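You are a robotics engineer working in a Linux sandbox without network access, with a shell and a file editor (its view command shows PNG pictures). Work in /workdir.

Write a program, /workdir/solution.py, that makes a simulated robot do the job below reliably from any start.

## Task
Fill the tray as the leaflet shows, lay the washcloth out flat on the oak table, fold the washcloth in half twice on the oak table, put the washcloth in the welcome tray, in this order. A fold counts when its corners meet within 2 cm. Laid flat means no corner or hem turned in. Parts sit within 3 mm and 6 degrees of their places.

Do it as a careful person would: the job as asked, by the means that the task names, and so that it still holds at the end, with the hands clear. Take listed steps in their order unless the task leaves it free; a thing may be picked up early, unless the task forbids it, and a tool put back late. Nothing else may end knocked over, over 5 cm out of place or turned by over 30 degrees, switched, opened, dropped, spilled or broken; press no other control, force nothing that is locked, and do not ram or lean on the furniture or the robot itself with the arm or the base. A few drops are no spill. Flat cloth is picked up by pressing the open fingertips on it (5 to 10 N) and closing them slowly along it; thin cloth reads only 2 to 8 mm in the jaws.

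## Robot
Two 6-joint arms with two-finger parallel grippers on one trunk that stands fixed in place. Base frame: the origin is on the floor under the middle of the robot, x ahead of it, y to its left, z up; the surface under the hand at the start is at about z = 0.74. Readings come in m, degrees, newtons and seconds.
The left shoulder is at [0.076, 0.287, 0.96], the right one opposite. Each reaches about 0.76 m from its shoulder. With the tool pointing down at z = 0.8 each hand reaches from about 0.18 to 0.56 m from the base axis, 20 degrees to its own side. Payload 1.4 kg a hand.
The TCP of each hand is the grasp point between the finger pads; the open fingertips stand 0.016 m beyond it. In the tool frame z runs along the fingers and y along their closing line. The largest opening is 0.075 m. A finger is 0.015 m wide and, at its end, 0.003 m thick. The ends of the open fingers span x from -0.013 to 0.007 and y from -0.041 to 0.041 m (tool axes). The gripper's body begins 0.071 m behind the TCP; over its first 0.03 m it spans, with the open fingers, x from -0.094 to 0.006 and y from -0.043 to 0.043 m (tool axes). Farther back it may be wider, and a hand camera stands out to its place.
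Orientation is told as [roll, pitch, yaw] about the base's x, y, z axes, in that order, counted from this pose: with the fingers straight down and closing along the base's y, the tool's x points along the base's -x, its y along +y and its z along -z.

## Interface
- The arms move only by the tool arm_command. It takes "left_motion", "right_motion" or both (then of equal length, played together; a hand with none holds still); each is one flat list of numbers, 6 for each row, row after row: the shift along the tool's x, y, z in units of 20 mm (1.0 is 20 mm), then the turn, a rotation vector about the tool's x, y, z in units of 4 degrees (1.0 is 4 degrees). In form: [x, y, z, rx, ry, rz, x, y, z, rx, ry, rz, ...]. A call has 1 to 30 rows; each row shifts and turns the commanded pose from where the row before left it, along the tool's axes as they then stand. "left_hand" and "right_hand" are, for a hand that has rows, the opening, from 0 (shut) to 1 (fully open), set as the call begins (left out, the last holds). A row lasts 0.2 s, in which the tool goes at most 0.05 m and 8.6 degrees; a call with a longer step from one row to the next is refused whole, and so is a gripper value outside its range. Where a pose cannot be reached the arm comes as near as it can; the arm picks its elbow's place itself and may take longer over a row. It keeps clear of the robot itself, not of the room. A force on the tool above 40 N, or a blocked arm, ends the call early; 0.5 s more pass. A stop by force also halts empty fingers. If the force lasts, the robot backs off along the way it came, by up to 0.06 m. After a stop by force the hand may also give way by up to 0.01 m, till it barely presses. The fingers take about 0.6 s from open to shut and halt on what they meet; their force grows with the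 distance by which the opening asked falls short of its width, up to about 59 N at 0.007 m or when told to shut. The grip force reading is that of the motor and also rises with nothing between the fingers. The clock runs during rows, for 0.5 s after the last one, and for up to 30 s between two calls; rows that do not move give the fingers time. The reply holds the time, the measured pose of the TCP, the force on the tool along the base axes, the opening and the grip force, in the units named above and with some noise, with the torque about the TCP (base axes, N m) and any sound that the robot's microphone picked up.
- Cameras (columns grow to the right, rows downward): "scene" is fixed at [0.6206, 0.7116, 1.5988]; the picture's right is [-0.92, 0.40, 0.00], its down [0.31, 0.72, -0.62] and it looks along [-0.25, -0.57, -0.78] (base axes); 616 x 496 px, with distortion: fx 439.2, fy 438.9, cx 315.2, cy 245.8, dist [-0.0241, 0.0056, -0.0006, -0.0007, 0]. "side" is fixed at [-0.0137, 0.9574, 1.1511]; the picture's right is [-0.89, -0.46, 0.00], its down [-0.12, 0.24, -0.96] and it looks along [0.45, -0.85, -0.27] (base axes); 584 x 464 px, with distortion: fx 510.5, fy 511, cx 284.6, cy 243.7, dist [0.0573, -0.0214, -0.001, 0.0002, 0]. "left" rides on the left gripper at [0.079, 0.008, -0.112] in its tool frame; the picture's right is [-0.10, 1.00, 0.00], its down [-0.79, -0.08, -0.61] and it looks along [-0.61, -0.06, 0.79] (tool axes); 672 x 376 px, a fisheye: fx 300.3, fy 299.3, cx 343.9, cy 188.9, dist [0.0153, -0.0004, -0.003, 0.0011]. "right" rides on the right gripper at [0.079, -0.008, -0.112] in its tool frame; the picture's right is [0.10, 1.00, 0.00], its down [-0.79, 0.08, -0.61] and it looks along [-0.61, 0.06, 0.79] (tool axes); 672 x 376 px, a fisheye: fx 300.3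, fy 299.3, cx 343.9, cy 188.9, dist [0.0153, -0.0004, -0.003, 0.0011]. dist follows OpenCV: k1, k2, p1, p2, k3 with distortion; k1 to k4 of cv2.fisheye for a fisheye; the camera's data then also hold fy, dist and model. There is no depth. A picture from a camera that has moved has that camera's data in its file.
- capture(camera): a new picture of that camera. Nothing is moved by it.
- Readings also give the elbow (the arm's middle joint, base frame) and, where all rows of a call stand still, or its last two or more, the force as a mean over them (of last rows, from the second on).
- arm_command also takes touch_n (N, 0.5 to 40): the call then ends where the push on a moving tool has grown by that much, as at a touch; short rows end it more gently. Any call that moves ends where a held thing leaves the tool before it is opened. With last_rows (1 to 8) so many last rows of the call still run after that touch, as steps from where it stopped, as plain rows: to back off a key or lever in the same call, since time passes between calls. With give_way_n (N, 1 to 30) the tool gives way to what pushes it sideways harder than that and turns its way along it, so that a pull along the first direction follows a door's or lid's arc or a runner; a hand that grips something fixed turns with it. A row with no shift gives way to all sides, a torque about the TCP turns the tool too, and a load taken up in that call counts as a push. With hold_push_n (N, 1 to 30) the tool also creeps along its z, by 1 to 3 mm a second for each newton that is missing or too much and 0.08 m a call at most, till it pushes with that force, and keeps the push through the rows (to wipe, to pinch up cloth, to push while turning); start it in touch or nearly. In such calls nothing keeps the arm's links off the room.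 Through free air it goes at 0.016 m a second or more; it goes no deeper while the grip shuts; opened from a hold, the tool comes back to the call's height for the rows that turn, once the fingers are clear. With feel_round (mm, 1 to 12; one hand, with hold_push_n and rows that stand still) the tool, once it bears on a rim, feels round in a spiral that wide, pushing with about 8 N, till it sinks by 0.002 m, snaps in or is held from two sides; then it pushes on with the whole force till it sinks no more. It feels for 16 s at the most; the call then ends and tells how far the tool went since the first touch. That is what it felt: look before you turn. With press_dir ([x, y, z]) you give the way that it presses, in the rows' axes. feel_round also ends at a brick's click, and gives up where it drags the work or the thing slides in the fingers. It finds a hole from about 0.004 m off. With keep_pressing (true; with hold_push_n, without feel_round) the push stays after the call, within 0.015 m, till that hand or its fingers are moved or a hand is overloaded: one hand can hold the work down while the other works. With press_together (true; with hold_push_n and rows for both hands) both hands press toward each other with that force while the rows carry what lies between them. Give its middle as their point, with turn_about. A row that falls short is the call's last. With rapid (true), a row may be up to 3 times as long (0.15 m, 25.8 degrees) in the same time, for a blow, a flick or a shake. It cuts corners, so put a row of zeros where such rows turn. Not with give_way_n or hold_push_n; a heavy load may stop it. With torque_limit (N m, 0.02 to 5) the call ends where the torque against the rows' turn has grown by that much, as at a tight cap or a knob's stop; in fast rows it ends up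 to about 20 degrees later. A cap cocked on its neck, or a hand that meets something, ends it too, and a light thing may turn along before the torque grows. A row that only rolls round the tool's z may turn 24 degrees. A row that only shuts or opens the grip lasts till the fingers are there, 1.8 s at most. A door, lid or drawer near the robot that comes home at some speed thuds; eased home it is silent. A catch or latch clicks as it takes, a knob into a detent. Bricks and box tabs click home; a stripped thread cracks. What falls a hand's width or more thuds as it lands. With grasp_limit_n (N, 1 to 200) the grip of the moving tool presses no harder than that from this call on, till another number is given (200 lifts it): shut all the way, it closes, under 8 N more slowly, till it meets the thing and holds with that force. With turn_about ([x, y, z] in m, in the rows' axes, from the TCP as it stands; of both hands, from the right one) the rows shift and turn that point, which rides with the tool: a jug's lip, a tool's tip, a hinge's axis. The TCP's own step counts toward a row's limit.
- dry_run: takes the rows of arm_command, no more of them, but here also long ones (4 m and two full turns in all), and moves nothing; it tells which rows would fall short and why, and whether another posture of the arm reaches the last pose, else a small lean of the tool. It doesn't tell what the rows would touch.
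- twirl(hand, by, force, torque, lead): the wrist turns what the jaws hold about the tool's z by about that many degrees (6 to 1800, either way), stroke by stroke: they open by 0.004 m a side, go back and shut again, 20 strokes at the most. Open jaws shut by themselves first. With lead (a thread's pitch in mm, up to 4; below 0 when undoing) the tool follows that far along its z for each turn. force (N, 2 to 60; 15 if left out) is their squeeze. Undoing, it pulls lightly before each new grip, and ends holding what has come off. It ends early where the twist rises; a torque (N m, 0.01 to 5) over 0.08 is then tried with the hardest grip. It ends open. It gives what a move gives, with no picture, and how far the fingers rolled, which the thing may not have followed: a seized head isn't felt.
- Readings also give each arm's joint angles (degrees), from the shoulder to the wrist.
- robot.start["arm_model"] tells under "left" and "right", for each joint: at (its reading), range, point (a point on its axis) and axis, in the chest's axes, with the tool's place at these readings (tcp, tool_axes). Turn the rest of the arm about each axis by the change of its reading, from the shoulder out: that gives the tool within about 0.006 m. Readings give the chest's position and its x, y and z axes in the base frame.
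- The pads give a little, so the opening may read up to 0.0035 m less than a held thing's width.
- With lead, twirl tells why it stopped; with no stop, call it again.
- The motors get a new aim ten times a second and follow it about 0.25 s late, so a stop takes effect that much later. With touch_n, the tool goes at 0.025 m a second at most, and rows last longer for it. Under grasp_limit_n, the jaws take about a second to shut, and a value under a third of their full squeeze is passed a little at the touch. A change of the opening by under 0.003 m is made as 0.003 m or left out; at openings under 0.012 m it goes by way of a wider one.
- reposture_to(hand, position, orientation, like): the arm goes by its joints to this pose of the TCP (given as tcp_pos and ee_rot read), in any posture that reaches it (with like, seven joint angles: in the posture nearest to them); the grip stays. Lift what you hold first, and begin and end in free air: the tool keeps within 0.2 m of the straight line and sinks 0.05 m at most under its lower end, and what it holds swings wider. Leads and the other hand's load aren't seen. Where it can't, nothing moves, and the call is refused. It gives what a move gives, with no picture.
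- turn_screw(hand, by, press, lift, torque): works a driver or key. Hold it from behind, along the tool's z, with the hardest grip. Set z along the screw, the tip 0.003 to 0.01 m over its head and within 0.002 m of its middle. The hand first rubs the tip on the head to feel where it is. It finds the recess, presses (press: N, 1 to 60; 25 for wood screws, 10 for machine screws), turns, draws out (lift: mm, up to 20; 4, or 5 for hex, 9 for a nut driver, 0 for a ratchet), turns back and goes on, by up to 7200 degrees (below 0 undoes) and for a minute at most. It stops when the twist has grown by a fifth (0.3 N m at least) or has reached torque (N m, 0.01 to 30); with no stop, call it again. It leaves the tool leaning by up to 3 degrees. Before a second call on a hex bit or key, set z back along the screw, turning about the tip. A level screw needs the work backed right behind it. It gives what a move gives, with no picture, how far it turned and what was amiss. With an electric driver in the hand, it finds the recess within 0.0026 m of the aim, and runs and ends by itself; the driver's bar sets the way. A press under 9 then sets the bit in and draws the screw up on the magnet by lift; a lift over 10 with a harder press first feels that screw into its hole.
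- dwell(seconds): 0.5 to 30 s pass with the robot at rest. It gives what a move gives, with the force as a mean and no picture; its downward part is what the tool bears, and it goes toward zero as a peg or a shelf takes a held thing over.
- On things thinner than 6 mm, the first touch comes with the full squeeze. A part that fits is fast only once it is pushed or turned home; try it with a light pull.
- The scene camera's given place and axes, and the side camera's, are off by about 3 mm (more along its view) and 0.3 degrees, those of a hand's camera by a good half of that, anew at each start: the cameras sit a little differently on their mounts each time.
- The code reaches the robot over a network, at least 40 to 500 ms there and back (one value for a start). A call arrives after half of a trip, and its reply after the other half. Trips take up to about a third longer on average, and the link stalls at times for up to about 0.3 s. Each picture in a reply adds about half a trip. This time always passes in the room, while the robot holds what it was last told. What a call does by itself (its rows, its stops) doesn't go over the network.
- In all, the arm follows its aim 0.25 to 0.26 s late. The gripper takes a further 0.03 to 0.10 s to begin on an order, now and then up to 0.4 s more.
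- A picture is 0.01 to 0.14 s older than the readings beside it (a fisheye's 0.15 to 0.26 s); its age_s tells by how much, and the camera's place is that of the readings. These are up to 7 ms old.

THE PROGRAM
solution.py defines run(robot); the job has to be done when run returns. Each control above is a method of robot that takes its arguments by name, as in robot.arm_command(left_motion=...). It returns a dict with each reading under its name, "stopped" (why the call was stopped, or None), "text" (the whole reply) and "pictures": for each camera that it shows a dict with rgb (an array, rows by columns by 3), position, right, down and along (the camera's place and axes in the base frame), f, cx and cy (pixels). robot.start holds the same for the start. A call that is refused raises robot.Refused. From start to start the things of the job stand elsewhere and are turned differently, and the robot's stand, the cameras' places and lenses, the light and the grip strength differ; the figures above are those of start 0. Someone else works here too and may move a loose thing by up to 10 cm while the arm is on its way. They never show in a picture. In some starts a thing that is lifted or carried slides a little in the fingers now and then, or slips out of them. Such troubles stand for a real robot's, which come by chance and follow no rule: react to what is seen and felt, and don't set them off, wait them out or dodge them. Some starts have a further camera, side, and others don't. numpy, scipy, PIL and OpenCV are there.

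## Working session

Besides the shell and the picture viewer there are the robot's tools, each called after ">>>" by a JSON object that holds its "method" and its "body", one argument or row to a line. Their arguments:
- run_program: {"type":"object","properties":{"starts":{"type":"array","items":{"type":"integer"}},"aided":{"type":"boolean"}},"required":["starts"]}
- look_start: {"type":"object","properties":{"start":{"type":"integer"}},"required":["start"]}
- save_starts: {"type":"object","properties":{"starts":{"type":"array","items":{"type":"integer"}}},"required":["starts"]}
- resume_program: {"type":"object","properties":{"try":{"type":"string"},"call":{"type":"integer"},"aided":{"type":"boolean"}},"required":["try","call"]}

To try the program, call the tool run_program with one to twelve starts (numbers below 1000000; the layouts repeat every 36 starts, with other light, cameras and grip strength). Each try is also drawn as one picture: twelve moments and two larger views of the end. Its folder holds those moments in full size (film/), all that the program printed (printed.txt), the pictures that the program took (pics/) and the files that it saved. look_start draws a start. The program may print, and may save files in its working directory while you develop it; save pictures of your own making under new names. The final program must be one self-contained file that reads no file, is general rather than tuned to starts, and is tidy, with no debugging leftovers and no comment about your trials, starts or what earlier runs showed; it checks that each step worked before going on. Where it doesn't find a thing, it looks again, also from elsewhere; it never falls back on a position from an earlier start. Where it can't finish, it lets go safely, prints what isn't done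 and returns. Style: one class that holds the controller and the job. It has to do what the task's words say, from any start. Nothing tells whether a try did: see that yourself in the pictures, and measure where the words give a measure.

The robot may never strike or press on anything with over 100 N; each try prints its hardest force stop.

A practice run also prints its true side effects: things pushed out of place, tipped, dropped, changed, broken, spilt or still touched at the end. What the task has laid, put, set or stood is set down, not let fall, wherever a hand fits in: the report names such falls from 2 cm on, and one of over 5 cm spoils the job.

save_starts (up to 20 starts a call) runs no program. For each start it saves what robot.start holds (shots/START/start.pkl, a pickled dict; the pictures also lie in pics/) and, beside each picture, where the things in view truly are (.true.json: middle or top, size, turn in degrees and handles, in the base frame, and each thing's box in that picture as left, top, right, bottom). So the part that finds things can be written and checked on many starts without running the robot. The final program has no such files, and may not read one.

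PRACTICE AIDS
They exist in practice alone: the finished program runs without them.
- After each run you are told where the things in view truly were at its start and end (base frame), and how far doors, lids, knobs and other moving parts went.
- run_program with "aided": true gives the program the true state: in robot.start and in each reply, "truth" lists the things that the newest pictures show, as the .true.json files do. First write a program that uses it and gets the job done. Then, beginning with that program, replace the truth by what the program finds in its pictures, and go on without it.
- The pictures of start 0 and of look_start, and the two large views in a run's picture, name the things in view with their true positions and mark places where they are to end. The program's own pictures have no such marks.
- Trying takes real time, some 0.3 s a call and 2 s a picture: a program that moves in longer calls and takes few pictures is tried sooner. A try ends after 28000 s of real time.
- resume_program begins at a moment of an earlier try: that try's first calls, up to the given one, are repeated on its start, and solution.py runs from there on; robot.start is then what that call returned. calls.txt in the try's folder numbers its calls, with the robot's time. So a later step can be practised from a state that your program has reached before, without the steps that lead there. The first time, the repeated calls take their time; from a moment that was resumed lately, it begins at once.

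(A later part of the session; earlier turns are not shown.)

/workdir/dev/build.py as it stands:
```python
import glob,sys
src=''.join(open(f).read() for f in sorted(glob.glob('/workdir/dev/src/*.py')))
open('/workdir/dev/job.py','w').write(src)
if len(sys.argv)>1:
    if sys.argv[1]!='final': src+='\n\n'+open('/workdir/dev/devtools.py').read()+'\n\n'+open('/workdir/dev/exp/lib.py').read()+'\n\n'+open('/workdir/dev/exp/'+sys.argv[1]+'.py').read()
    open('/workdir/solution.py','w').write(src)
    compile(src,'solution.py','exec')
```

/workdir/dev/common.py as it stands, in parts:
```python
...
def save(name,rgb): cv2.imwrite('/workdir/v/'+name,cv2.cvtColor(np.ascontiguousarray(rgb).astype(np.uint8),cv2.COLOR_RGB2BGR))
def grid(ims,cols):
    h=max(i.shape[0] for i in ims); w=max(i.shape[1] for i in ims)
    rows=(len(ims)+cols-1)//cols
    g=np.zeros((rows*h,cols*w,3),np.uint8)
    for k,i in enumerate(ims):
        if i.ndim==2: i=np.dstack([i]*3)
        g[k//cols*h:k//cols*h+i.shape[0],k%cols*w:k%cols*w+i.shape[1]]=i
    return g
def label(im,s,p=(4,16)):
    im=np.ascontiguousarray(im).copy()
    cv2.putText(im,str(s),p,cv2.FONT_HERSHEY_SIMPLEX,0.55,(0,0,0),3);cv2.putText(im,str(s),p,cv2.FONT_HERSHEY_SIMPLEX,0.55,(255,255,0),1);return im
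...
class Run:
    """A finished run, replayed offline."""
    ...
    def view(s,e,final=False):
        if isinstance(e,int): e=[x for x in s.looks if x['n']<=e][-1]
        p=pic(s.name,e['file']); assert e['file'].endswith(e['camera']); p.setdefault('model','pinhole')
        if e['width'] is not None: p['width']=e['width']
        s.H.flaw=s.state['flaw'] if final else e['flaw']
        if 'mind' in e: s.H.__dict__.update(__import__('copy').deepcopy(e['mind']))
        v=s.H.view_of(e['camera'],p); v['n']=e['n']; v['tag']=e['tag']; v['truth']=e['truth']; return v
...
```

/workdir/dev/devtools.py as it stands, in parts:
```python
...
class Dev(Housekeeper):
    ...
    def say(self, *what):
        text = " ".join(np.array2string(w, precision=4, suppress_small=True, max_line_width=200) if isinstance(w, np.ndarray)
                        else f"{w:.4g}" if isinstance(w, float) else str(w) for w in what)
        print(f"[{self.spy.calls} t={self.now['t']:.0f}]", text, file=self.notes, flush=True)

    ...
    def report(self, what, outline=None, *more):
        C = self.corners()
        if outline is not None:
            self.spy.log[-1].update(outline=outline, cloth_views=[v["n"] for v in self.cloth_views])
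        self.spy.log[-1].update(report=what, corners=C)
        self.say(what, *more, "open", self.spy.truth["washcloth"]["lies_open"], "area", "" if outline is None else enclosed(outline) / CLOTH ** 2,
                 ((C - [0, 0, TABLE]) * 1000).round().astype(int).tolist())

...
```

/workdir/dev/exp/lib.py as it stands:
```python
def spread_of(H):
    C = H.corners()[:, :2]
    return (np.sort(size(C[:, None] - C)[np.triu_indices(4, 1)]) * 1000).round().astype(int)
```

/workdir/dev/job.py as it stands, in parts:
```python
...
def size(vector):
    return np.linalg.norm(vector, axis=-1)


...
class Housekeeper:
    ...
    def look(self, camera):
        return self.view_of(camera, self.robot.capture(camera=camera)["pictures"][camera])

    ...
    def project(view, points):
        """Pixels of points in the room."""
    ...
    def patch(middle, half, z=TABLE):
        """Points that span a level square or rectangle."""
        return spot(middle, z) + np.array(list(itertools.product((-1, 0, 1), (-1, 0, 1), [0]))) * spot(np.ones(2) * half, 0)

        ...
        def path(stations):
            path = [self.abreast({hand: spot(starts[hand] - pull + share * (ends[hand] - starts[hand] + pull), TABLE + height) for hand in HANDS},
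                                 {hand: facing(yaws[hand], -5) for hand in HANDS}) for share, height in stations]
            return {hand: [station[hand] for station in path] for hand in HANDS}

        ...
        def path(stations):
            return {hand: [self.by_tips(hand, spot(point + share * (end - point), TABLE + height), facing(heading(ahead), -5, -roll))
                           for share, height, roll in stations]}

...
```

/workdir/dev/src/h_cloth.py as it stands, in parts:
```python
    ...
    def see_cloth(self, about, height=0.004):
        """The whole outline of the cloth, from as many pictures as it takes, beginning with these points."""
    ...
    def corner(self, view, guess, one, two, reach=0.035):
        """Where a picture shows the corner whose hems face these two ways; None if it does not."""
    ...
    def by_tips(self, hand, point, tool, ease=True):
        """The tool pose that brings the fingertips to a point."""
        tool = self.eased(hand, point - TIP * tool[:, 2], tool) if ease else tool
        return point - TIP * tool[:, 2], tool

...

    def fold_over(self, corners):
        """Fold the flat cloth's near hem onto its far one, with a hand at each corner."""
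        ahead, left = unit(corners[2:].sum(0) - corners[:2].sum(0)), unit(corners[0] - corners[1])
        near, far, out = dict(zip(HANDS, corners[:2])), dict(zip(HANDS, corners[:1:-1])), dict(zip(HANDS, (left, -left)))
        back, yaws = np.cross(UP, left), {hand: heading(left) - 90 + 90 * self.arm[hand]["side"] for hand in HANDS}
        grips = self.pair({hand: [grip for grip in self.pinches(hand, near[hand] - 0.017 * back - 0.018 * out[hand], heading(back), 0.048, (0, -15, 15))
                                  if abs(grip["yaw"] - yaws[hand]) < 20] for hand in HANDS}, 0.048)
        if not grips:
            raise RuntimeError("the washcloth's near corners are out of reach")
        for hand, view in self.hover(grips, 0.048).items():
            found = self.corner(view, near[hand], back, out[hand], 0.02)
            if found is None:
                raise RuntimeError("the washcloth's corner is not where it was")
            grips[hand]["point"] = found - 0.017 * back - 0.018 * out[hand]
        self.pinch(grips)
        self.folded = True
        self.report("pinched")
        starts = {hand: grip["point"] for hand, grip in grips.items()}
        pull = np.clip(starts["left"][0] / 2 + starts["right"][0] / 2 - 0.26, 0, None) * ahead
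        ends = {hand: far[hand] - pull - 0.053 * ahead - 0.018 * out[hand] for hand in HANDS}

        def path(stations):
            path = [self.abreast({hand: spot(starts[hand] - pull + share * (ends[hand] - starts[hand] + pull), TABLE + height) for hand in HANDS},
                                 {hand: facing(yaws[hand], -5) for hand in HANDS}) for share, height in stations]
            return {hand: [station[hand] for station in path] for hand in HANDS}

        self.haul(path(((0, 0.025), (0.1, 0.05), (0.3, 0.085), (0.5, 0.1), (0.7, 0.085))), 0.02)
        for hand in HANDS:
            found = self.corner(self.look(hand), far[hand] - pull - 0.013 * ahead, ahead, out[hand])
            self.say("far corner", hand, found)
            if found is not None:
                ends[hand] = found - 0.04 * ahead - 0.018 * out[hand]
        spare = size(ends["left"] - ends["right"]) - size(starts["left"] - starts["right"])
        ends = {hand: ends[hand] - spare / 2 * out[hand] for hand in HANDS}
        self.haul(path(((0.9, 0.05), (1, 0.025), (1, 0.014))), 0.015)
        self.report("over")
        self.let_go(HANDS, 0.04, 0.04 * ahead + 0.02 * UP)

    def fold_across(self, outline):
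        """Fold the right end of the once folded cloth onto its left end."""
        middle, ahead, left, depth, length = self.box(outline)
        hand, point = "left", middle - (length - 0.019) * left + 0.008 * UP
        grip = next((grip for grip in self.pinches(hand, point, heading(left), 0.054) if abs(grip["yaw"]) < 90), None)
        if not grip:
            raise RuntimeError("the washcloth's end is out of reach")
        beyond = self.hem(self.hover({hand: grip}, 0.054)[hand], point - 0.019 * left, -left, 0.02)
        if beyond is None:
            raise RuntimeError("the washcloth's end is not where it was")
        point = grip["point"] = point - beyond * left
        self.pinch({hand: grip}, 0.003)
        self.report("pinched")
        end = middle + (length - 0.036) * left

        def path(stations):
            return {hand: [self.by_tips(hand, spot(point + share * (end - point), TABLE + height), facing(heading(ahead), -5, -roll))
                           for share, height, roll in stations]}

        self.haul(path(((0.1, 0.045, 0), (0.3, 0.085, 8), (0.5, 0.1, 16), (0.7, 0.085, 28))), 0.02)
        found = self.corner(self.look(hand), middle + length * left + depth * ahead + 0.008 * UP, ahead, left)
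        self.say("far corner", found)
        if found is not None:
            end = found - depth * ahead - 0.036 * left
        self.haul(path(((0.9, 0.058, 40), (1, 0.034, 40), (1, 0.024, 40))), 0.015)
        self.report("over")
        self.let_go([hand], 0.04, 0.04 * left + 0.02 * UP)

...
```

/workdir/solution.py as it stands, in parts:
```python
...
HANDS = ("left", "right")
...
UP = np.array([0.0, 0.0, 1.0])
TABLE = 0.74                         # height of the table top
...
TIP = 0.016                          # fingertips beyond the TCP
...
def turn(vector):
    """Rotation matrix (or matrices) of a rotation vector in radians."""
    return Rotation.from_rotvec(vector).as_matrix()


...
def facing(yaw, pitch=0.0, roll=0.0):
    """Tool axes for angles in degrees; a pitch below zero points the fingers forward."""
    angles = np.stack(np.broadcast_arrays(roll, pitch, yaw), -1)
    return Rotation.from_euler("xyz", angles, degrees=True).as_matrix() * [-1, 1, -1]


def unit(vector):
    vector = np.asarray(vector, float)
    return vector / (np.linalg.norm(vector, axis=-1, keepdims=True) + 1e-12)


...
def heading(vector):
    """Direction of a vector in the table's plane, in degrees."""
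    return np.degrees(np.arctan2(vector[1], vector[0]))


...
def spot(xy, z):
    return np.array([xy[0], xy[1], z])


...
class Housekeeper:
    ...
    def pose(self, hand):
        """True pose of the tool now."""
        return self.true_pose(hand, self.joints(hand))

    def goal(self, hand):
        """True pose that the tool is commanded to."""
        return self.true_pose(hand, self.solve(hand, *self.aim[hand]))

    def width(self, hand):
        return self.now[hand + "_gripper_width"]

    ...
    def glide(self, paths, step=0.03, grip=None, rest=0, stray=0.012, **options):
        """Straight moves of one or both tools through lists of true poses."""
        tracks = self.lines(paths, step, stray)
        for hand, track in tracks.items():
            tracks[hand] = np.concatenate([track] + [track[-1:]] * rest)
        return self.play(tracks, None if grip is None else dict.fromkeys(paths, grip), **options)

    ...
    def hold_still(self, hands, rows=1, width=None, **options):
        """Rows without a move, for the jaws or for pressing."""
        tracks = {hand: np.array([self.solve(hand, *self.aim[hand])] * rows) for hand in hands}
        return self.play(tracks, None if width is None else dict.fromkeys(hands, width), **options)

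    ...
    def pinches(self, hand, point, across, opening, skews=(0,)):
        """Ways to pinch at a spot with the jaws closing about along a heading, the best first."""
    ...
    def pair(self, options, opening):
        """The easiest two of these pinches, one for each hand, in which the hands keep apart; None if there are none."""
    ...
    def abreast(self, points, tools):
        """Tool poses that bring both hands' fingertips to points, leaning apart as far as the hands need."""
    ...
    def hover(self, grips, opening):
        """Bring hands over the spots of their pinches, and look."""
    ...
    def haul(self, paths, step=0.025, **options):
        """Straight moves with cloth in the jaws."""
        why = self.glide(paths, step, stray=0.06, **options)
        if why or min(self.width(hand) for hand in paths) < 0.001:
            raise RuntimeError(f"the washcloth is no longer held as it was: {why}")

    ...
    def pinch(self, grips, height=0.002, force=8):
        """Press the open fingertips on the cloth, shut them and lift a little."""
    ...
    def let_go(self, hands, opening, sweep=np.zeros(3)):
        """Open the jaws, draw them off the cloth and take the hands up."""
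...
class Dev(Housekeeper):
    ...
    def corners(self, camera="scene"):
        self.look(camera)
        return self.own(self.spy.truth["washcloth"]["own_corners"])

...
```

View /workdir/v/a.png

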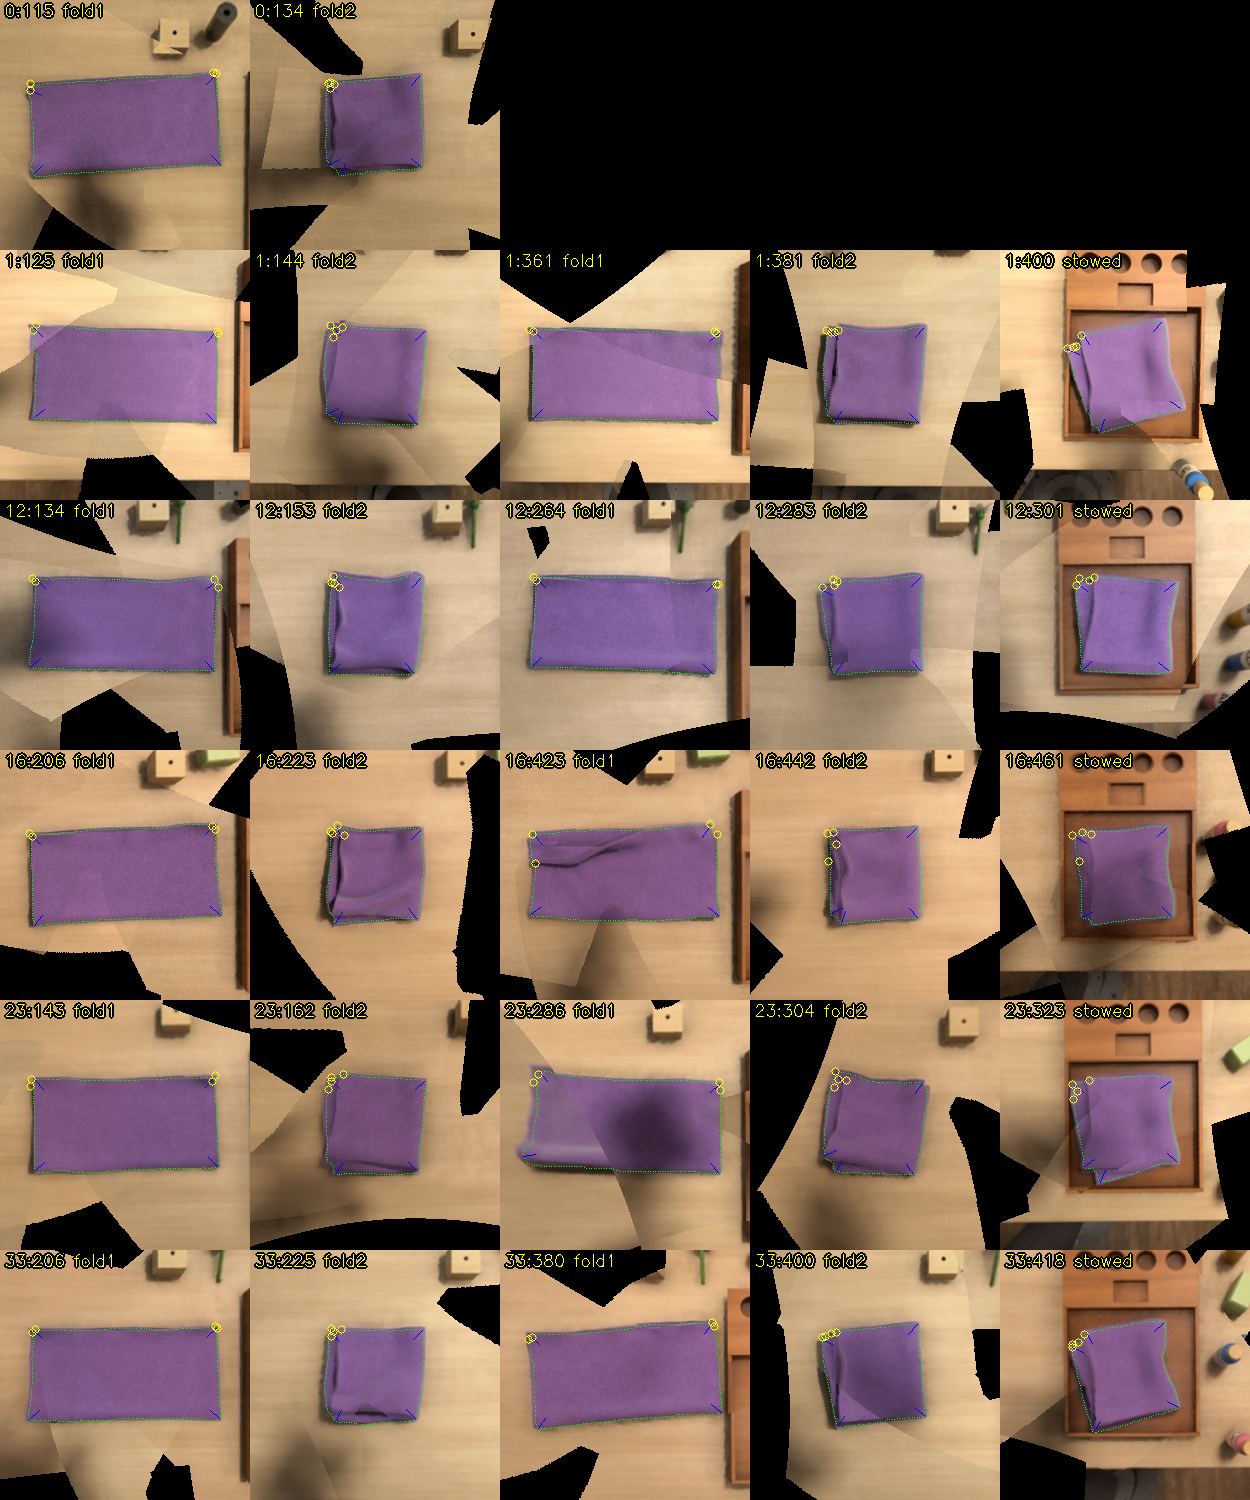

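```bash
cd /workdir/dev; cat > fs1.py <<'E'
# fold 1 decomposition
import sys
from common import *
import job as jb
for d in sorted(sum([glob.glob(f'/workdir/runs/{a}_*') for a in sys.argv[1].split(',')],[])):
    if not os.path.exists(d+'/log.pkl'): continue
    R=Run(os.path.basename(d)); H=R.H
    reps=[e for e in R.log if 'report' in e]
    def tips(n):
        e=[e for e in R.log if 'pose' in e and e['n']<=n][-1]
        return {h:(e['pose'][h][0]+jb.TIP*e['pose'][h][1][:,2]-[0,0,.74])*1000 for h in jb.HANDS},e
    for k,e in enumerate(reps):
        if e['tag']=='fold1' and e['report']=='pinched' and k+2<len(reps) and reps[k+2]['report']=='fold1':
            F=reps[k-1]['corners']; a=np.arctan2(*(F-F.mean(0))[:,[1,0]].T); order=np.argsort((a-np.pi/2)%(2*np.pi))
            C=[(reps[j]['corners'][order]-[0,0,.74])*1000 for j in range(k-1,k+3)]
            f=lambda v:' '.join('%3.0f'%x for x in v)
            for h,i,j in(('left',0,3),('right',1,2)):
                t0,_=tips(e['n']-2); t1,e1=tips(e['n']); t2,e2=tips(reps[k+1]['n'])
                print(f"{R.name.split('start')[1]:>2}:{e['n']:3} {h[0]} w{e1['reply'][h+'_gripper_width']*1000:.1f} shut {f(t0[h]-C[0][i])} |held {f(C[1][i]-t1[h])} |over {f(C[2][i]-t2[h])} z{t2[h][2]:.0f} |final {f((C[3][i]-t2[h])[:2])} |far-tip {f((C[2][j]-t2[h])[:2])} moved {f((C[3][j]-C[2][j])[:2])} |miss {f((C[3][i]-C[3][j])[:2])}")
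E
python3 fs1.py 024
```

```text
 0:101 l w3.6 shut  22 -20  -4 |held  -7  18   3 |over  -3  17  -1 z14 |final  28  21 |far-tip  40  21 moved   0   0 |miss -12   0
 0:101 r w3.6 shut  22  18  -2 |held   0 -15   0 |over  -1 -15  -1 z19 |final  40 -12 |far-tip  39 -18 moved  -2   0 |miss   3   6
 1:111 l w4.1 shut  24 -22  -5 |held   1  15  10 |over  -0  14  10 z18 |final  47  13 |far-tip  38  18 moved   0   0 |miss   9  -5
 1:111 r w3.7 shut  21  22  -5 |held  -2 -11  15 |over  -2  -9  15 z18 |final  40 -18 |far-tip  36 -20 moved   1  -0 |miss   3   2
 1:347 l w4.1 shut  17 -22  -3 |held   0  17   2 |over  -1  15   3 z16 |final  35  15 |far-tip  39  21 moved  -1   0 |miss  -3  -6
 1:347 r w3.7 shut  18  23  -4 |held  -2 -15   7 |over  -3 -14   7 z16 |final  38 -20 |far-tip  35 -23 moved   0   0 |miss   3   3
11:185 l w3.8 shut  24 -21  -5 |held -13  17   4 |over -11  16  -4 z17 |final  30  23 |far-tip  41  23 moved   0   0 |miss -11   0
11:185 r w3.6 shut  15  15  -2 |held   1 -14   0 |over   1 -13   3 z17 |final  38 -10 |far-tip  39 -15 moved   0   0 |miss  -1   5
12:120 l w3.5 shut  21 -17  -2 |held  -2  12   2 |over  -3  12   1 z18 |final  31   9 |far-tip  36  14 moved   0   0 |miss  -5  -5
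12:120 r w5.1 shut  23  18  -4 |held  -2 -13   5 |over  -5 -12   4 z18 |final  49 -13 |far-tip  36 -19 moved   0   0 |miss  13   6
12:251 l w4.6 shut  19 -16  -3 |held  -2  13   2 |over  -3  13  -1 z16 |final  32  10 |far-tip  37  16 moved   0   0 |miss  -5  -6
12:251 r w3.8 shut  23  20  -9 |held  -3 -16  14 |over  -7 -16  11 z19 |final  38 -18 |far-tip  37 -22 moved   0   0 |miss   1   4
16:192 l w3.7 shut  23 -18  -1 |held  -4  16   4 |over  -4  14   5 z17 |final  31  17 |far-tip  36  21 moved   0   0 |miss  -5  -4
16:192 r w4.1 shut  25  24  -1 |held   1 -14   0 |over  -1 -12   2 z17 |final  39 -13 |far-tip  34 -18 moved   0   0 |miss   5   5
16:409 l w3.7 shut  25 -21  -0 |held -10  21 -13 |over -11  19 -10 z19 |final -11  17 |far-tip  37  23 moved  -1  -0 |miss -47  -5
16:409 r w6.5 shut  25  21  -9 |held  -0 -10  17 |over  -1  -9  18 z18 |final  52 -14 |far-tip  36 -24 moved   0  -1 |miss  16  10
17: 79 l w3.8 shut  23 -20  -3 |held -13  14   3 |over -10  15  -4 z17 |final  33  21 |far-tip  38  20 moved   0   0 |miss  -5   1
17: 79 r w3.8 shut  18  19   2 |held   2 -17  -2 |over  -1 -16   4 z21 |final  37 -16 |far-tip  36 -21 moved   0   0 |miss   1   5
23:129 l w4.2 shut  27 -19   1 |held   2  14  -2 |over   1  14  -2 z17 |final  46  15 |far-tip  34  18 moved   0   0 |miss  12  -3
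23:129 r w3.9 shut  18  17  -2 |held  -1 -12   1 |over  -1 -10   2 z18 |final  30 -12 |far-tip  39 -16 moved   1   0 |miss -10   4
23:273 l w3.7 shut  20 -17   0 |held   0  16  -3 |over  -1  17  -3 z19 |final  52  10 |far-tip  38  17 moved   1   0 |miss  13  -7
23:273 r w4.3 shut  20  21 -11 |held  -1 -11  18 |over  -2  -9  18 z20 |final  48 -17 |far-tip  36 -18 moved  -1  -1 |miss  13   1
24: 95 l w4.4 shut  25 -19  -3 |held  -4  11  11 |over  -5   9  12 z15 |final  28  21 |far-tip  35  23 moved   0   0 |miss  -7  -2
24: 95 r w5.1 shut  20  23  -3 |held   1 -15   2 |over   2 -15   1 z16 |final  50  -4 |far-tip  41 -16 moved   0   0 |miss   9  12
28:207 l w4.0 shut  20 -20  -1 |held   4  17  -3 |over   3  16  -2 z17 |final  54  15 |far-tip  42  25 moved  -1   1 |miss  13 -11
28:207 r w4.3 shut  32  22  -7 |held  -3 -19   9 |over  -5 -18   9 z20 |final  48 -23 |far-tip  35 -28 moved   0   0 |miss  13   5
33:192 l w3.9 shut  24 -19  -1 |held   1  12   8 |over  -0  10   7 z19 |final  40  15 |far-tip  34  20 moved   1  -1 |miss   5  -4
33:192 r w4.3 shut  28  18  -1 |held   0 -13   7 |over  -3 -11   7 z16 |final  46 -15 |far-tip  40 -18 moved   2   1 |miss   4   2
33:367 l w3.9 shut  27 -19   0 |held  -1  15   0 |over  -2  13  -0 z19 |final  36  15 |far-tip  33  22 moved   1   0 |miss   2  -7
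33:367 r w5.9 shut  20  22  -2 |held   1 -17   5 |over  -0 -16   2 z20 |final  36 -14 |far-tip  41 -11 moved   0   0 |miss  -5  -3
34:388 l w3.7 shut  26 -16  -3 |held -11  13 -10 |over -13  11  -3 z16 |final  50  12 |far-tip  33  17 moved  -2   1 |miss  19  -7
34:388 r w4.8 shut  24  22  -3 |held  -4 -20   5 |over  -5 -18   4 z22 |final  39 -19 |far-tip  31 -21 moved   0   0 |miss   8   2
```

```bash
cd /workdir/dev; cat > t48.py <<'E'
from common import *
import job as jb
ims=[]
for name in ('024_start0','024_start1','024_start12','024_start16','024_start23','024_start33','024_start34','024_start11'):
    R=Run(name); H=R.H
    es=[e for e in R.log if e.get('report')=='fold1']
    for e in es[:1]:
        L=[x for x in R.looks if x['n']>e['n'] and x['camera']=='left'][:2]
        C=e['corners']; C=C[np.argsort(C[:,1])]
        for x,c in ((L[0],C[:2]),(L[1],C[2:])):
            v=R.view(x); px=H.project(v,c); u,w=px.mean(0).astype(int)
            im=np.pad(v['rgb'],((60,60),(60,60),(0,0)))[w:w+120,u:u+120]
            im=cv2.resize(im,None,fx=3,fy=3,interpolation=cv2.INTER_CUBIC)
            for p in px: cv2.circle(im,tuple(((p-[u-60,w-60]+.5)*3).astype(int).tolist()),3,(255,255,0),1)
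            ims.append(label(im,f"{name[9:]}:{x['n']} d={jb.size(v['place']-c[0]):.2f}"))
save('a.png',grid(ims,4))
E
python3 t48.py
```

```text
(no output)
```

View /workdir/v/a.png

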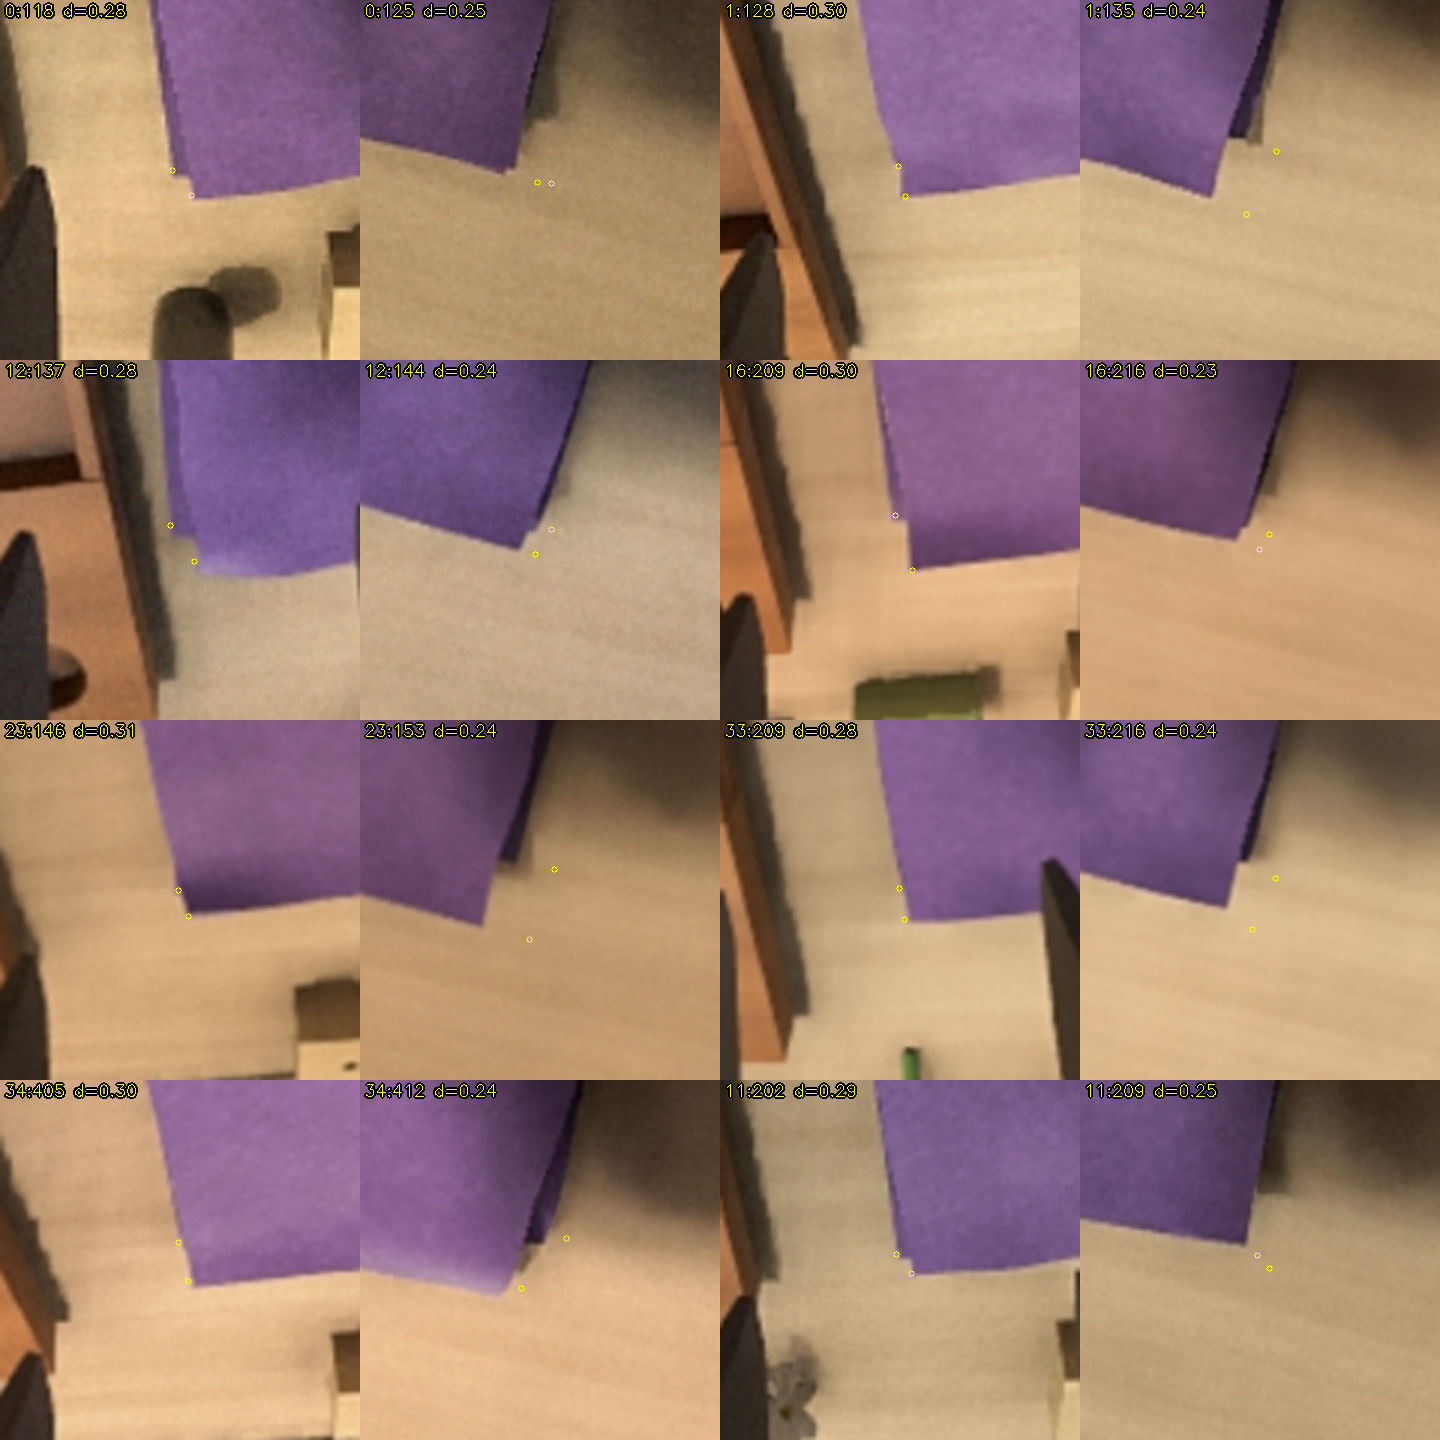

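```bash
cd /workdir/dev; grep -n "seen\|smooth\|pinched\|tumble\|over\|fold" /workdir/runs/024_start17/notes.txt | cut -c1-150 | sed -n 1,32p; cat exp/f2.py | head -12
```

```text
2:[32 t=63] seen 0.2457 open 0.39 area 0.3791 [[276, 202, 3], [346, 123, 3], [439, 11, 3], [189, 54, 3]]
7:[40 t=82] pinched [4.4, 4.0]
9:[54 t=116] seen 0.02743 open 0.95 area 0.9227 [[511, 280, 3], [525, -15, 3], [234, -18, 3], [234, 261, 3]]
10:[63 t=141] smooth True
11:[70 t=157] seen 0.008208 open 1 area 0.9905 [[509, 280, 3], [520, -13, 3], [225, -29, 3], [214, 267, 5]]
12:[78 t=173] pinched [3.8, 3.8]
13:[79 t=173] pinched open 0.89 area  [[492, 275, 3], [498, -21, 3], [243, -26, 17], [221, 264, 22]]
16:[84 t=180] over open 0.5 area  [[489, 276, 3], [497, -21, 3], [460, -16, 25], [441, 271, 13]]
17:[92 t=193] fold1 [0.074  0.1524] open 0.5 area 0.4833 [[489, 276, 3], [497, -21, 3], [498, -16, 14], [484, 277, 20]]
18:[100 t=209] pinched [7.4]
19:[101 t=209] pinched open 0.47 area  [[491, 263, 3], [473, -29, 5], [480, -29, 18], [485, 263, 20]]
21:[105 t=215] over open 0.24 area  [[491, 262, 3], [437, 190, 57], [486, 220, 47], [487, 264, 13]]
22:[112 t=228] fold2 [0.0755 0.0807] open 0.27 area 0.251 [[491, 262, 3], [492, 272, 23], [486, 279, 9], [488, 264, 9]]
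23:[120 t=251] seen 0.2197 open 0.27 area 0.2604 [[491, 262, 3], [492, 272, 23], [486, 279, 9], [488, 264, 9]]
25:[120 t=251] tumble [0.3784 0.1622 0.744 ]
26:[126 t=268] pinched [0.0]
28:[135 t=287] seen inf open 0.28 area 0.2579 [[491, 262, 3], [492, 270, 24], [486, 279, 11], [488, 263, 9]]
33:[144 t=314] pinched [6.5, 6.8]
35:[156 t=342] seen inf open 0.24 area 0.2307 [[202, 87, 7], [366, 111, 19], [359, 120, 13], [360, 119, 7]]
37:[156 t=342] tumble [0.2699 0.1786 0.744 ]
38:[162 t=352] pinched [6.2]
39:[173 t=374] seen 0.2091 open 0.31 area 0.2959 [[399, 55, 12], [480, 232, 9], [476, 247, 5], [413, 115, 2]]
42:[179 t=386] pinched [2.9]
43:[187 t=400] seen 0.2514 open 0.31 area 0.2864 [[410, -13, 10], [483, 159, 10], [479, 173, 5], [419, 47, 2]]
48:[195 t=420] pinched [7.5, 7.2]
50:[212 t=462] seen 0.1658 open 0.46 area 0.4464 [[375, -30, 6], [367, 259, 11], [361, 262, 4], [341, 30, 3]]
55:[220 t=481] pinched [7.5, 6.2]
57:[234 t=518] seen 0.1755 open 0.45 area 0.4308 [[361, -18, 28], [357, 269, 10], [362, 270, 4], [326, 13, 3]]
59:[234 t=518] tumble [0.2595 0.2312 0.744 ]
60:[240 t=533] pinched [7.4]
61:[249 t=555] seen 0.1929 open 0.35 area 0.3583 [[434, 79, 11], [441, 286, 23], [380, 321, 3], [399, 140, 3]]
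66:[257 t=572] pinched [8.1, 5.9]
RESUME = ("011_start0", 56)
def up(H, hands, dz):
    H.glide({h: [(H.goal(h)[0] + dz * UP, H.eased(h, H.goal(h)[0] + dz * UP, H.goal(h)[1]))] for h in hands}, 0.02)

def experiment(H):
    C = H.corners()
    src = {"left": C[3], "right": C[2]}
    side = {"left": -1, "right": 1}
    P = {}
    for h in HANDS:
        P[h] = src[h] + [0.017, side[h] * 0.018, 0]
        pinch(H, h, P[h], 90 * side[h], 0, 0.048, lift=0.015)
```

```bash
cd /workdir/dev; cat > exp/v1.py <<'E'
import os
def tip(H, h):
    p, R = H.pose(h); return p + TIP * R[:, 2]

def trial(H, inner, outer, roll, z, opening, sweep, short, force=8):
    C = H.corners(); a = np.arctan2(*(C - C.mean(0))[:, [1, 0]].T); order = np.argsort((a - np.pi / 2) % (2 * np.pi)); C = C[order]
    ahead, left = unit(spot(C[2:].sum(0) - C[:2].sum(0), 0)), unit(spot(C[0] - C[1], 0))
    back, out, ix = np.cross(UP, left), dict(left=left, right=-left), dict(left=(0, 3), right=(1, 2))
    yaws = {h: heading(left) - 90 + 90 * H.arm[h]["side"] for h in HANDS}
    wide = inner + outer
    grips = H.pair({h: [g for g in H.pinches(h, spot(C[ix[h][0]], TABLE + .004) - (inner - outer) / 2 * back - 0.018 * out[h], heading(back), wide, (0, -15, 15))
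                        if abs(g["yaw"] - yaws[h]) < 20] for h in HANDS}, wide)
    H.hover(grips, wide)
    H.pinch(grips, force=force)
    def show(what):
        K = H.corners()[order]
        print(what, *[f"| {h[0]} w{H.width(h)*1000:.1f} tipz {(tip(H,h)[2]-TABLE)*1000:.0f} c-tip {((K[ix[h][0]]-tip(H,h))*1000).round().astype(int)}" for h in HANDS])
        return K
    K = show("held")
    starts = {h: g["point"] for h, g in grips.items()}
    pull = np.clip(starts["left"][0] / 2 + starts["right"][0] / 2 - 0.26, 0, None) * ahead
    ends = {h: C[ix[h][1]] - pull - (short + .013) * ahead - 0.018 * out[h] for h in HANDS}
    def path(stations):
        path = [H.abreast({h: spot(starts[h] - pull + s * (ends[h] - starts[h] + pull), TABLE + z) for h in HANDS},
                          {h: turn(np.radians(r) * left) @ facing(yaws[h], -5) for h in HANDS}) for s, z, r in stations]
        return {h: [p[h] for p in path] for h in HANDS}
    H.haul(path(((0, 0.025, 0), (0.1, 0.05, 0), (0.3, 0.085, .2 * roll), (0.5, 0.1, .4 * roll), (0.7, 0.085, .7 * roll))), 0.02)
    K = H.corners()[order]
    ends = {h: K[ix[h][1]] - short * ahead - 0.018 * out[h] for h in HANDS}
    H.haul(path(((0.9, z + .036, roll), (1, z + .011, roll), (1, z, roll))), 0.015)
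    show("over"); T = {h: tip(H, h) for h in HANDS}
    H.hold_still(HANDS, 1, opening)
    show("open")
    for dx, dz in sweep:
        H.glide({h: [(H.goal(h)[0] + dx * ahead + dz * UP, None)] for h in HANDS}, 0.015, stray=.06)
        K = H.corners()[order]; print("  step", *[((K[ix[h][0]] - T[h]) * 1000).round().astype(int) for h in HANDS])
    H.let_go(HANDS, opening)
    K = H.corners()[order]
    print("FINAL-tip", *[((K[ix[h][0]] - T[h]) * 1000).round().astype(int) for h in HANDS], "miss", *[((K[ix[h][0]] - K[ix[h][1]])[:2] * 1000).round().astype(int) for h in HANDS])

def experiment(H):
    trial(H, *VARIANT)
E
cat > go.sh <<'E'
#!/bin/bash
# go.sh EXP RUN CALL "python assignments"
cd /workdir/dev; python3 build.py $1; printf '\nRESUME = ("%s", %s)\n%s\n' "$2" "$3" "$4" >> /workdir/solution.py
E
chmod +x go.sh; ./go.sh v1 024_start17 70 'VARIANT=(.025,.005,35,.016,.03,[(.01,.01),(.01,.01)],.026)'
```

```text
(no output)
```

>>> {"method": "resume_program", "body": {
  "try": "024_start17",
  "call": 70,
  "aided": true
}}

```text
start 17: the program ran to its end; ended at 192 s after 23 calls; force stops 0; side effects: none; picture: runs/025_start17/film.png
truly, at the start (base frame, m): monoi flask middle [0.579, -0.193, 0.779], turned 50.0 degrees; lotion flask middle [0.238, -0.337, 0.779], turned 94.0 degrees; bath salts flask middle [0.526, -0.335, 0.779], turned 87.0 degrees; guest soap middle [0.435, -0.325, 0.752], turned 42.0 degrees; bud vase middle [0.576, -0.28, 0.764], turned -15.0 degrees; tiare flower middle [0.54, 0.001, 0.751], turned -44.0 degrees; washcloth middle [0.31, 0.102, 0.757], its own corners [[0.272, 0.199, 0.743], [0.342, 0.12, 0.743], [0.435, 0.008, 0.743], [0.185, 0.052, 0.743]], 39% lying open; oak table top [0.525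, 0.375, 0.74], turned -90.0 degrees; welcome tray top [0.333, -0.175, 0.746], turned -90.0 degrees; flower block middle [0.575, 0.055, 0.754], turned -90.0 degrees; welcome tray middle [0.38, -0.175, 0.751], turned -90.0 degrees
truly, at the end (base frame, m): monoi flask middle [0.579, -0.193, 0.779], turned 50.0 degrees; lotion flask middle [0.238, -0.337, 0.779], turned 94.0 degrees; bath salts flask middle [0.526, -0.335, 0.779], turned 87.0 degrees; guest soap middle [0.435, -0.325, 0.752], turned 42.0 degrees; bud vase middle [0.576, -0.28, 0.764], turned -15.0 degrees; tiare flower middle [0.568, -0.009, 0.751], turned -176.0 degrees; washcloth middle [0.425, 0.133, 0.746], its own corners [[0.485, 0.287, 0.743], [0.51, -0.008, 0.743], [0.503, -0.004, 0.75], [0.479, 0.28, 0.758]], 52% lying open; oak table top [0.525, 0.375, 0.74], turned -90.0 degrees; welcome tray top [0.333, -0.175, 0.746], turned -90.0 degrees; flower block middle [0.575, 0.055, 0.754], turned -90.0 degrees; welcome tray middle [0.38, -0.175, 0.751], turned -90.0 degrees; leaflet middle [0.758, -0.169, 0.873], turned -89.0 degrees; orange t-shirt middle [0.412, 0.599, 0.766], its own corners (two of the hem, then the upper outer ends) [[0.43, 0.591, 0.741], [0.396, 0.65, 0.741], [0.374, 0.686, 0.745], [0.479, 0.526, 0.741]], the middle of its top edge [0.412, 0.714, 0.741], 24% lying open
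held | l w3.4 tipz 18 c-tip [-8 15  3] | r w2.6 tipz 19 c-tip [ 3 -6 -4]
over | l w2.7 tipz 20 c-tip [-7 13 -5] | r w2.5 tipz 20 c-tip [-1 -8 -3]
open | l w29.6 tipz 20 c-tip [ 9 13  8] | r w29.5 tipz 19 c-tip [ 12 -12   8]
  step [20 15 -2] [ 20 -16 -10]
  step [20 15 -2] [ 20 -16 -10]
FINAL-tip [20 15 -2] [ 20 -16 -10] miss [-6 -7] [-7  4]
cpu 1 MB 125 t 191.7 calls 93
```

```bash
cd /workdir/dev; ./go.sh v1 024_start17 70 'VARIANT=(.029,.007,35,.016,.03,[(.01,.01),(.01,.01)],.023)'
```

```text
(no output)
```

>>> {"method": "resume_program", "body": {
  "try": "024_start17",
  "call": 70,
  "aided": true
}}

```text
start 17: the program ran to its end; ended at 187 s after 23 calls; force stops 0; side effects: none; picture: runs/026_start17/film.png
truly, at the start (base frame, m): monoi flask middle [0.579, -0.193, 0.779], turned 50.0 degrees; lotion flask middle [0.238, -0.337, 0.779], turned 94.0 degrees; bath salts flask middle [0.526, -0.335, 0.779], turned 87.0 degrees; guest soap middle [0.435, -0.325, 0.752], turned 42.0 degrees; bud vase middle [0.576, -0.28, 0.764], turned -15.0 degrees; tiare flower middle [0.54, 0.001, 0.751], turned -44.0 degrees; washcloth middle [0.31, 0.102, 0.757], its own corners [[0.272, 0.199, 0.743], [0.342, 0.12, 0.743], [0.435, 0.008, 0.743], [0.185, 0.052, 0.743]], 39% lying open; oak table top [0.525, 0.375, 0.74], turned -90.0 degrees; welcome tray top [0.333, -0.175, 0.746], turned -90.0 degrees; flower block middle [0.575, 0.055, 0.754], turned -90.0 degrees; welcome tray middle [0.38, -0.175, 0.751], turned -90.0 degrees
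truly, at the end (base frame, m): monoi flask middle [0.579, -0.193, 0.779], turned 50.0 degrees; lotion flask middle [0.238, -0.337, 0.779], turned 94.0 degrees; bath salts flask middle [0.526, -0.335, 0.779], turned 87.0 degrees; guest soap middle [0.435, -0.325, 0.752], turned 42.0 degrees; bud vase middle [0.576, -0.28, 0.764], turned -15.0 degrees; tiare flower middle [0.568, -0.009, 0.751], turned -176.0 degrees; washcloth middle [0.425, 0.123, 0.746], its own corners [[0.487, 0.277, 0.743], [0.497, -0.019, 0.743], [0.499, -0.018, 0.756], [0.49, 0.266, 0.758]], 52% lying open; oak table top [0.525, 0.375, 0.74], turned -90.0 degrees; welcome tray top [0.333, -0.175, 0.746], turned -90.0 degrees; flower block middle [0.575, 0.055, 0.754], turned -90.0 degrees; welcome tray middle [0.38, -0.175, 0.751], turned -90.0 degrees; leaflet middle [0.758, -0.169, 0.873], turned -89.0 degrees; orange t-shirt middle [0.412, 0.599, 0.766], its own corners (two of the hem, then the upper outer ends) [[0.43, 0.591, 0.741], [0.396, 0.65, 0.741], [0.374, 0.686, 0.745], [0.479, 0.526, 0.741]], the middle of its top edge [0.412, 0.714, 0.741], 24% lying open
held | l w3.4 tipz 18 c-tip [-5 13  0] | r w3.4 tipz 20 c-tip [  5 -15  -4]
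over | l w3.1 tipz 19 c-tip [-4  9 -6] | r w3.2 tipz 22 c-tip [  0 -15   2]
open | l w30.2 tipz 19 c-tip [12 10 12] | r w30.3 tipz 21 c-tip [ 5 -9 20]
  step [24 11 -1] [ 30 -19  -6]
  step [24 11 -1] [ 30 -19  -6]
FINAL-tip [24 11 -1] [ 30 -19  -6] miss [  3 -11] [2 1]
cpu 1 MB 125 t 186.8 calls 93
```

```bash
cd /workdir/dev; python3 - <<'E'
s=open('src/h_cloth.py').read()
a=s.index('    def fold_over'); b=s.index('    def fold_across')
s=s[:a]+'''    def fold_over(self, corners):
        """Fold the flat cloth's near hem onto its far one, with a hand at each corner.

        The top layer is laid a little to the left, since it takes the inner way round the second fold.
        """
        ahead, left = unit(corners[2:].sum(0) - corners[:2].sum(0)), unit(corners[0] - corners[1])
        near, far, out = dict(zip(HANDS, corners[:2])), dict(zip(HANDS, corners[:1:-1])), dict(zip(HANDS, (left, -left)))
        back, yaws = np.cross(UP, left), {hand: heading(left) - 90 + 90 * self.arm[hand]["side"] for hand in HANDS}
        inset = {hand: -0.0105 * back - 0.018 * out[hand] for hand in HANDS}
        grips = self.pair({hand: [grip for grip in self.pinches(hand, near[hand] + inset[hand], heading(back), 0.033, (0, -15, 15))
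                                  if abs(grip["yaw"] - yaws[hand]) < 20] for hand in HANDS}, 0.033)
        if not grips:
            raise RuntimeError("the washcloth's near corners are out of reach")
        for hand, view in self.hover(grips, 0.033).items():
            found = self.corner(view, near[hand], back, out[hand], 0.02)
            if found is None:
                raise RuntimeError("the washcloth's corner is not where it was")
            grips[hand]["point"] = found + inset[hand]
        self.pinch(grips)
        self.folded = True
        self.report("pinched")
        starts = {hand: grip["point"] for hand, grip in grips.items()}
        pull = np.clip(starts["left"][0] / 2 + starts["right"][0] / 2 - 0.26, 0, None) * ahead
        ends = {hand: far[hand] - pull - 0.034 * ahead - 0.018 * out[hand] for hand in HANDS}

        def path(stations):
            path = [self.abreast({hand: spot(starts[hand] - pull + share * (ends[hand] - starts[hand] + pull), TABLE + height) for hand in HANDS},
                                 {hand: turn(np.radians(roll) * left) @ facing(yaws[hand], -5) for hand in HANDS}) for share, height, roll in stations]
            return {hand: [station[hand] for station in path] for hand in HANDS}

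        self.haul(path(((0, 0.025, 0), (0.1, 0.05, 0), (0.3, 0.085, 7), (0.5, 0.1, 14), (0.7, 0.085, 25))), 0.02)
        for hand in HANDS:
            found = self.corner(self.look(hand), far[hand] - pull - 0.01 * ahead, ahead, out[hand])
            self.say("far corner", hand, found)
            if found is not None:
                ends[hand] = found - 0.024 * ahead - 0.018 * out[hand]
        spare = size(ends["left"] - ends["right"]) - size(starts["left"] - starts["right"]) - 0.008
        ends = {hand: ends[hand] - spare / 2 * out[hand] + 0.009 * left for hand in HANDS}
        self.haul(path(((0.9, 0.052, 35), (1, 0.027, 35), (1, 0.016, 35))), 0.015)
        self.report("over")
        self.let_go(HANDS, 0.03, 0.02 * ahead + 0.02 * UP)

'''+s[b:]
open('src/h_cloth.py','w').write(s)
E
cat > exp/v2.py <<'E'
def tip(H, h):
    p, R = H.pose(h); return p + TIP * R[:, 2]

def ordered(H):
    C = H.corners(); right = np.argsort(C[:, 1])[:2]; lft = np.argsort(C[:, 1])[2:]
    return [lft[C[lft, 2].argmax()], right[C[right, 2].argmax()], right[C[right, 2].argmin()], lft[C[lft, 2].argmin()]]

mm = lambda v: (np.array(v) * 1000).round().astype(int)

def trial(H, inner, outer, along, roll, z, opening, sweep, short, force=8, hand="left"):
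    order = ordered(H); K = H.corners()[order]
    left = unit(spot(K[3] - K[2], 0)); ahead = np.cross(left, UP); wide = inner + outer
    print("before", mm(K[0] - K[3]), mm(K[1] - K[2]))
    point = spot(K[2], TABLE + .008) - along * ahead + (inner - outer) / 2 * left
    grip = next(g for g in H.pinches(hand, point, heading(left), wide) if abs(g["yaw"]) < 90)
    H.hover({hand: grip}, wide)
    H.pinch({hand: grip}, 0.003, force)
    def show(what, T=None):
        K = H.corners()[order]; T = tip(H, hand) if T is None else T
        print(what, f"w{H.width(hand)*1000:.1f} tipz {(tip(H,hand)[2]-TABLE)*1000:.0f}", "NR", mm(K[1] - T), "FR", mm(K[2] - T))
        return K
    K = show("held")
    end = K[3] - along * ahead - short * left
    def path(stations):
        return {hand: [H.by_tips(hand, spot(point + s * (end - point), TABLE + z), facing(heading(ahead), -5, -r)) for s, z, r in stations]}
    H.haul(path(((0.1, 0.045, 0), (0.3, 0.085, .2 * roll), (0.5, 0.1, .4 * roll), (0.7, 0.085, .7 * roll))), 0.02)
    end = H.corners()[order][3] - along * ahead - short * left
    H.haul(path(((0.9, z + .034, roll), (1, z + .01, roll), (1, z, roll))), 0.015)
    show("over"); T = tip(H, hand)
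    H.hold_still([hand], 1, opening)
    show("open", T)
    for dy, dz in sweep:
        H.glide({hand: [(H.goal(hand)[0] + dy * left + dz * UP, None)]}, 0.015, stray=.06)
        show("step", T)
    H.let_go([hand], opening)
    outline = H.see_cloth(H.patch((0.43, H.site[1] + 0.07), 0.1), 0.012)
    K = show("final", T); H.report("fold2", outline)
    print("miss", *mm(K[:3] - K[3]), mm(size(K[:, None, :2] - K[:, :2]).max()))

def experiment(H):
    if FIRST:
        H.tag = "fold1"
        C = H.corners(); a = np.arctan2(*(C - C.mean(0))[:, [1, 0]].T); C = C[np.argsort((a - np.pi / 2) % (2 * np.pi))]
        H.fold_over(np.array([spot(c, TABLE + .004) for c in C]))
        print("fold1 done at call", H.spy.calls)
    H.tag = "fold2"
    trial(H, *VARIANT)
E
./go.sh v2 024_start17 70 'FIRST=1; VARIANT=(.036,.006,.05,45,.024,.035,[(.01,.01),(.01,.01)],.026)'
```

```text
(no output)
```

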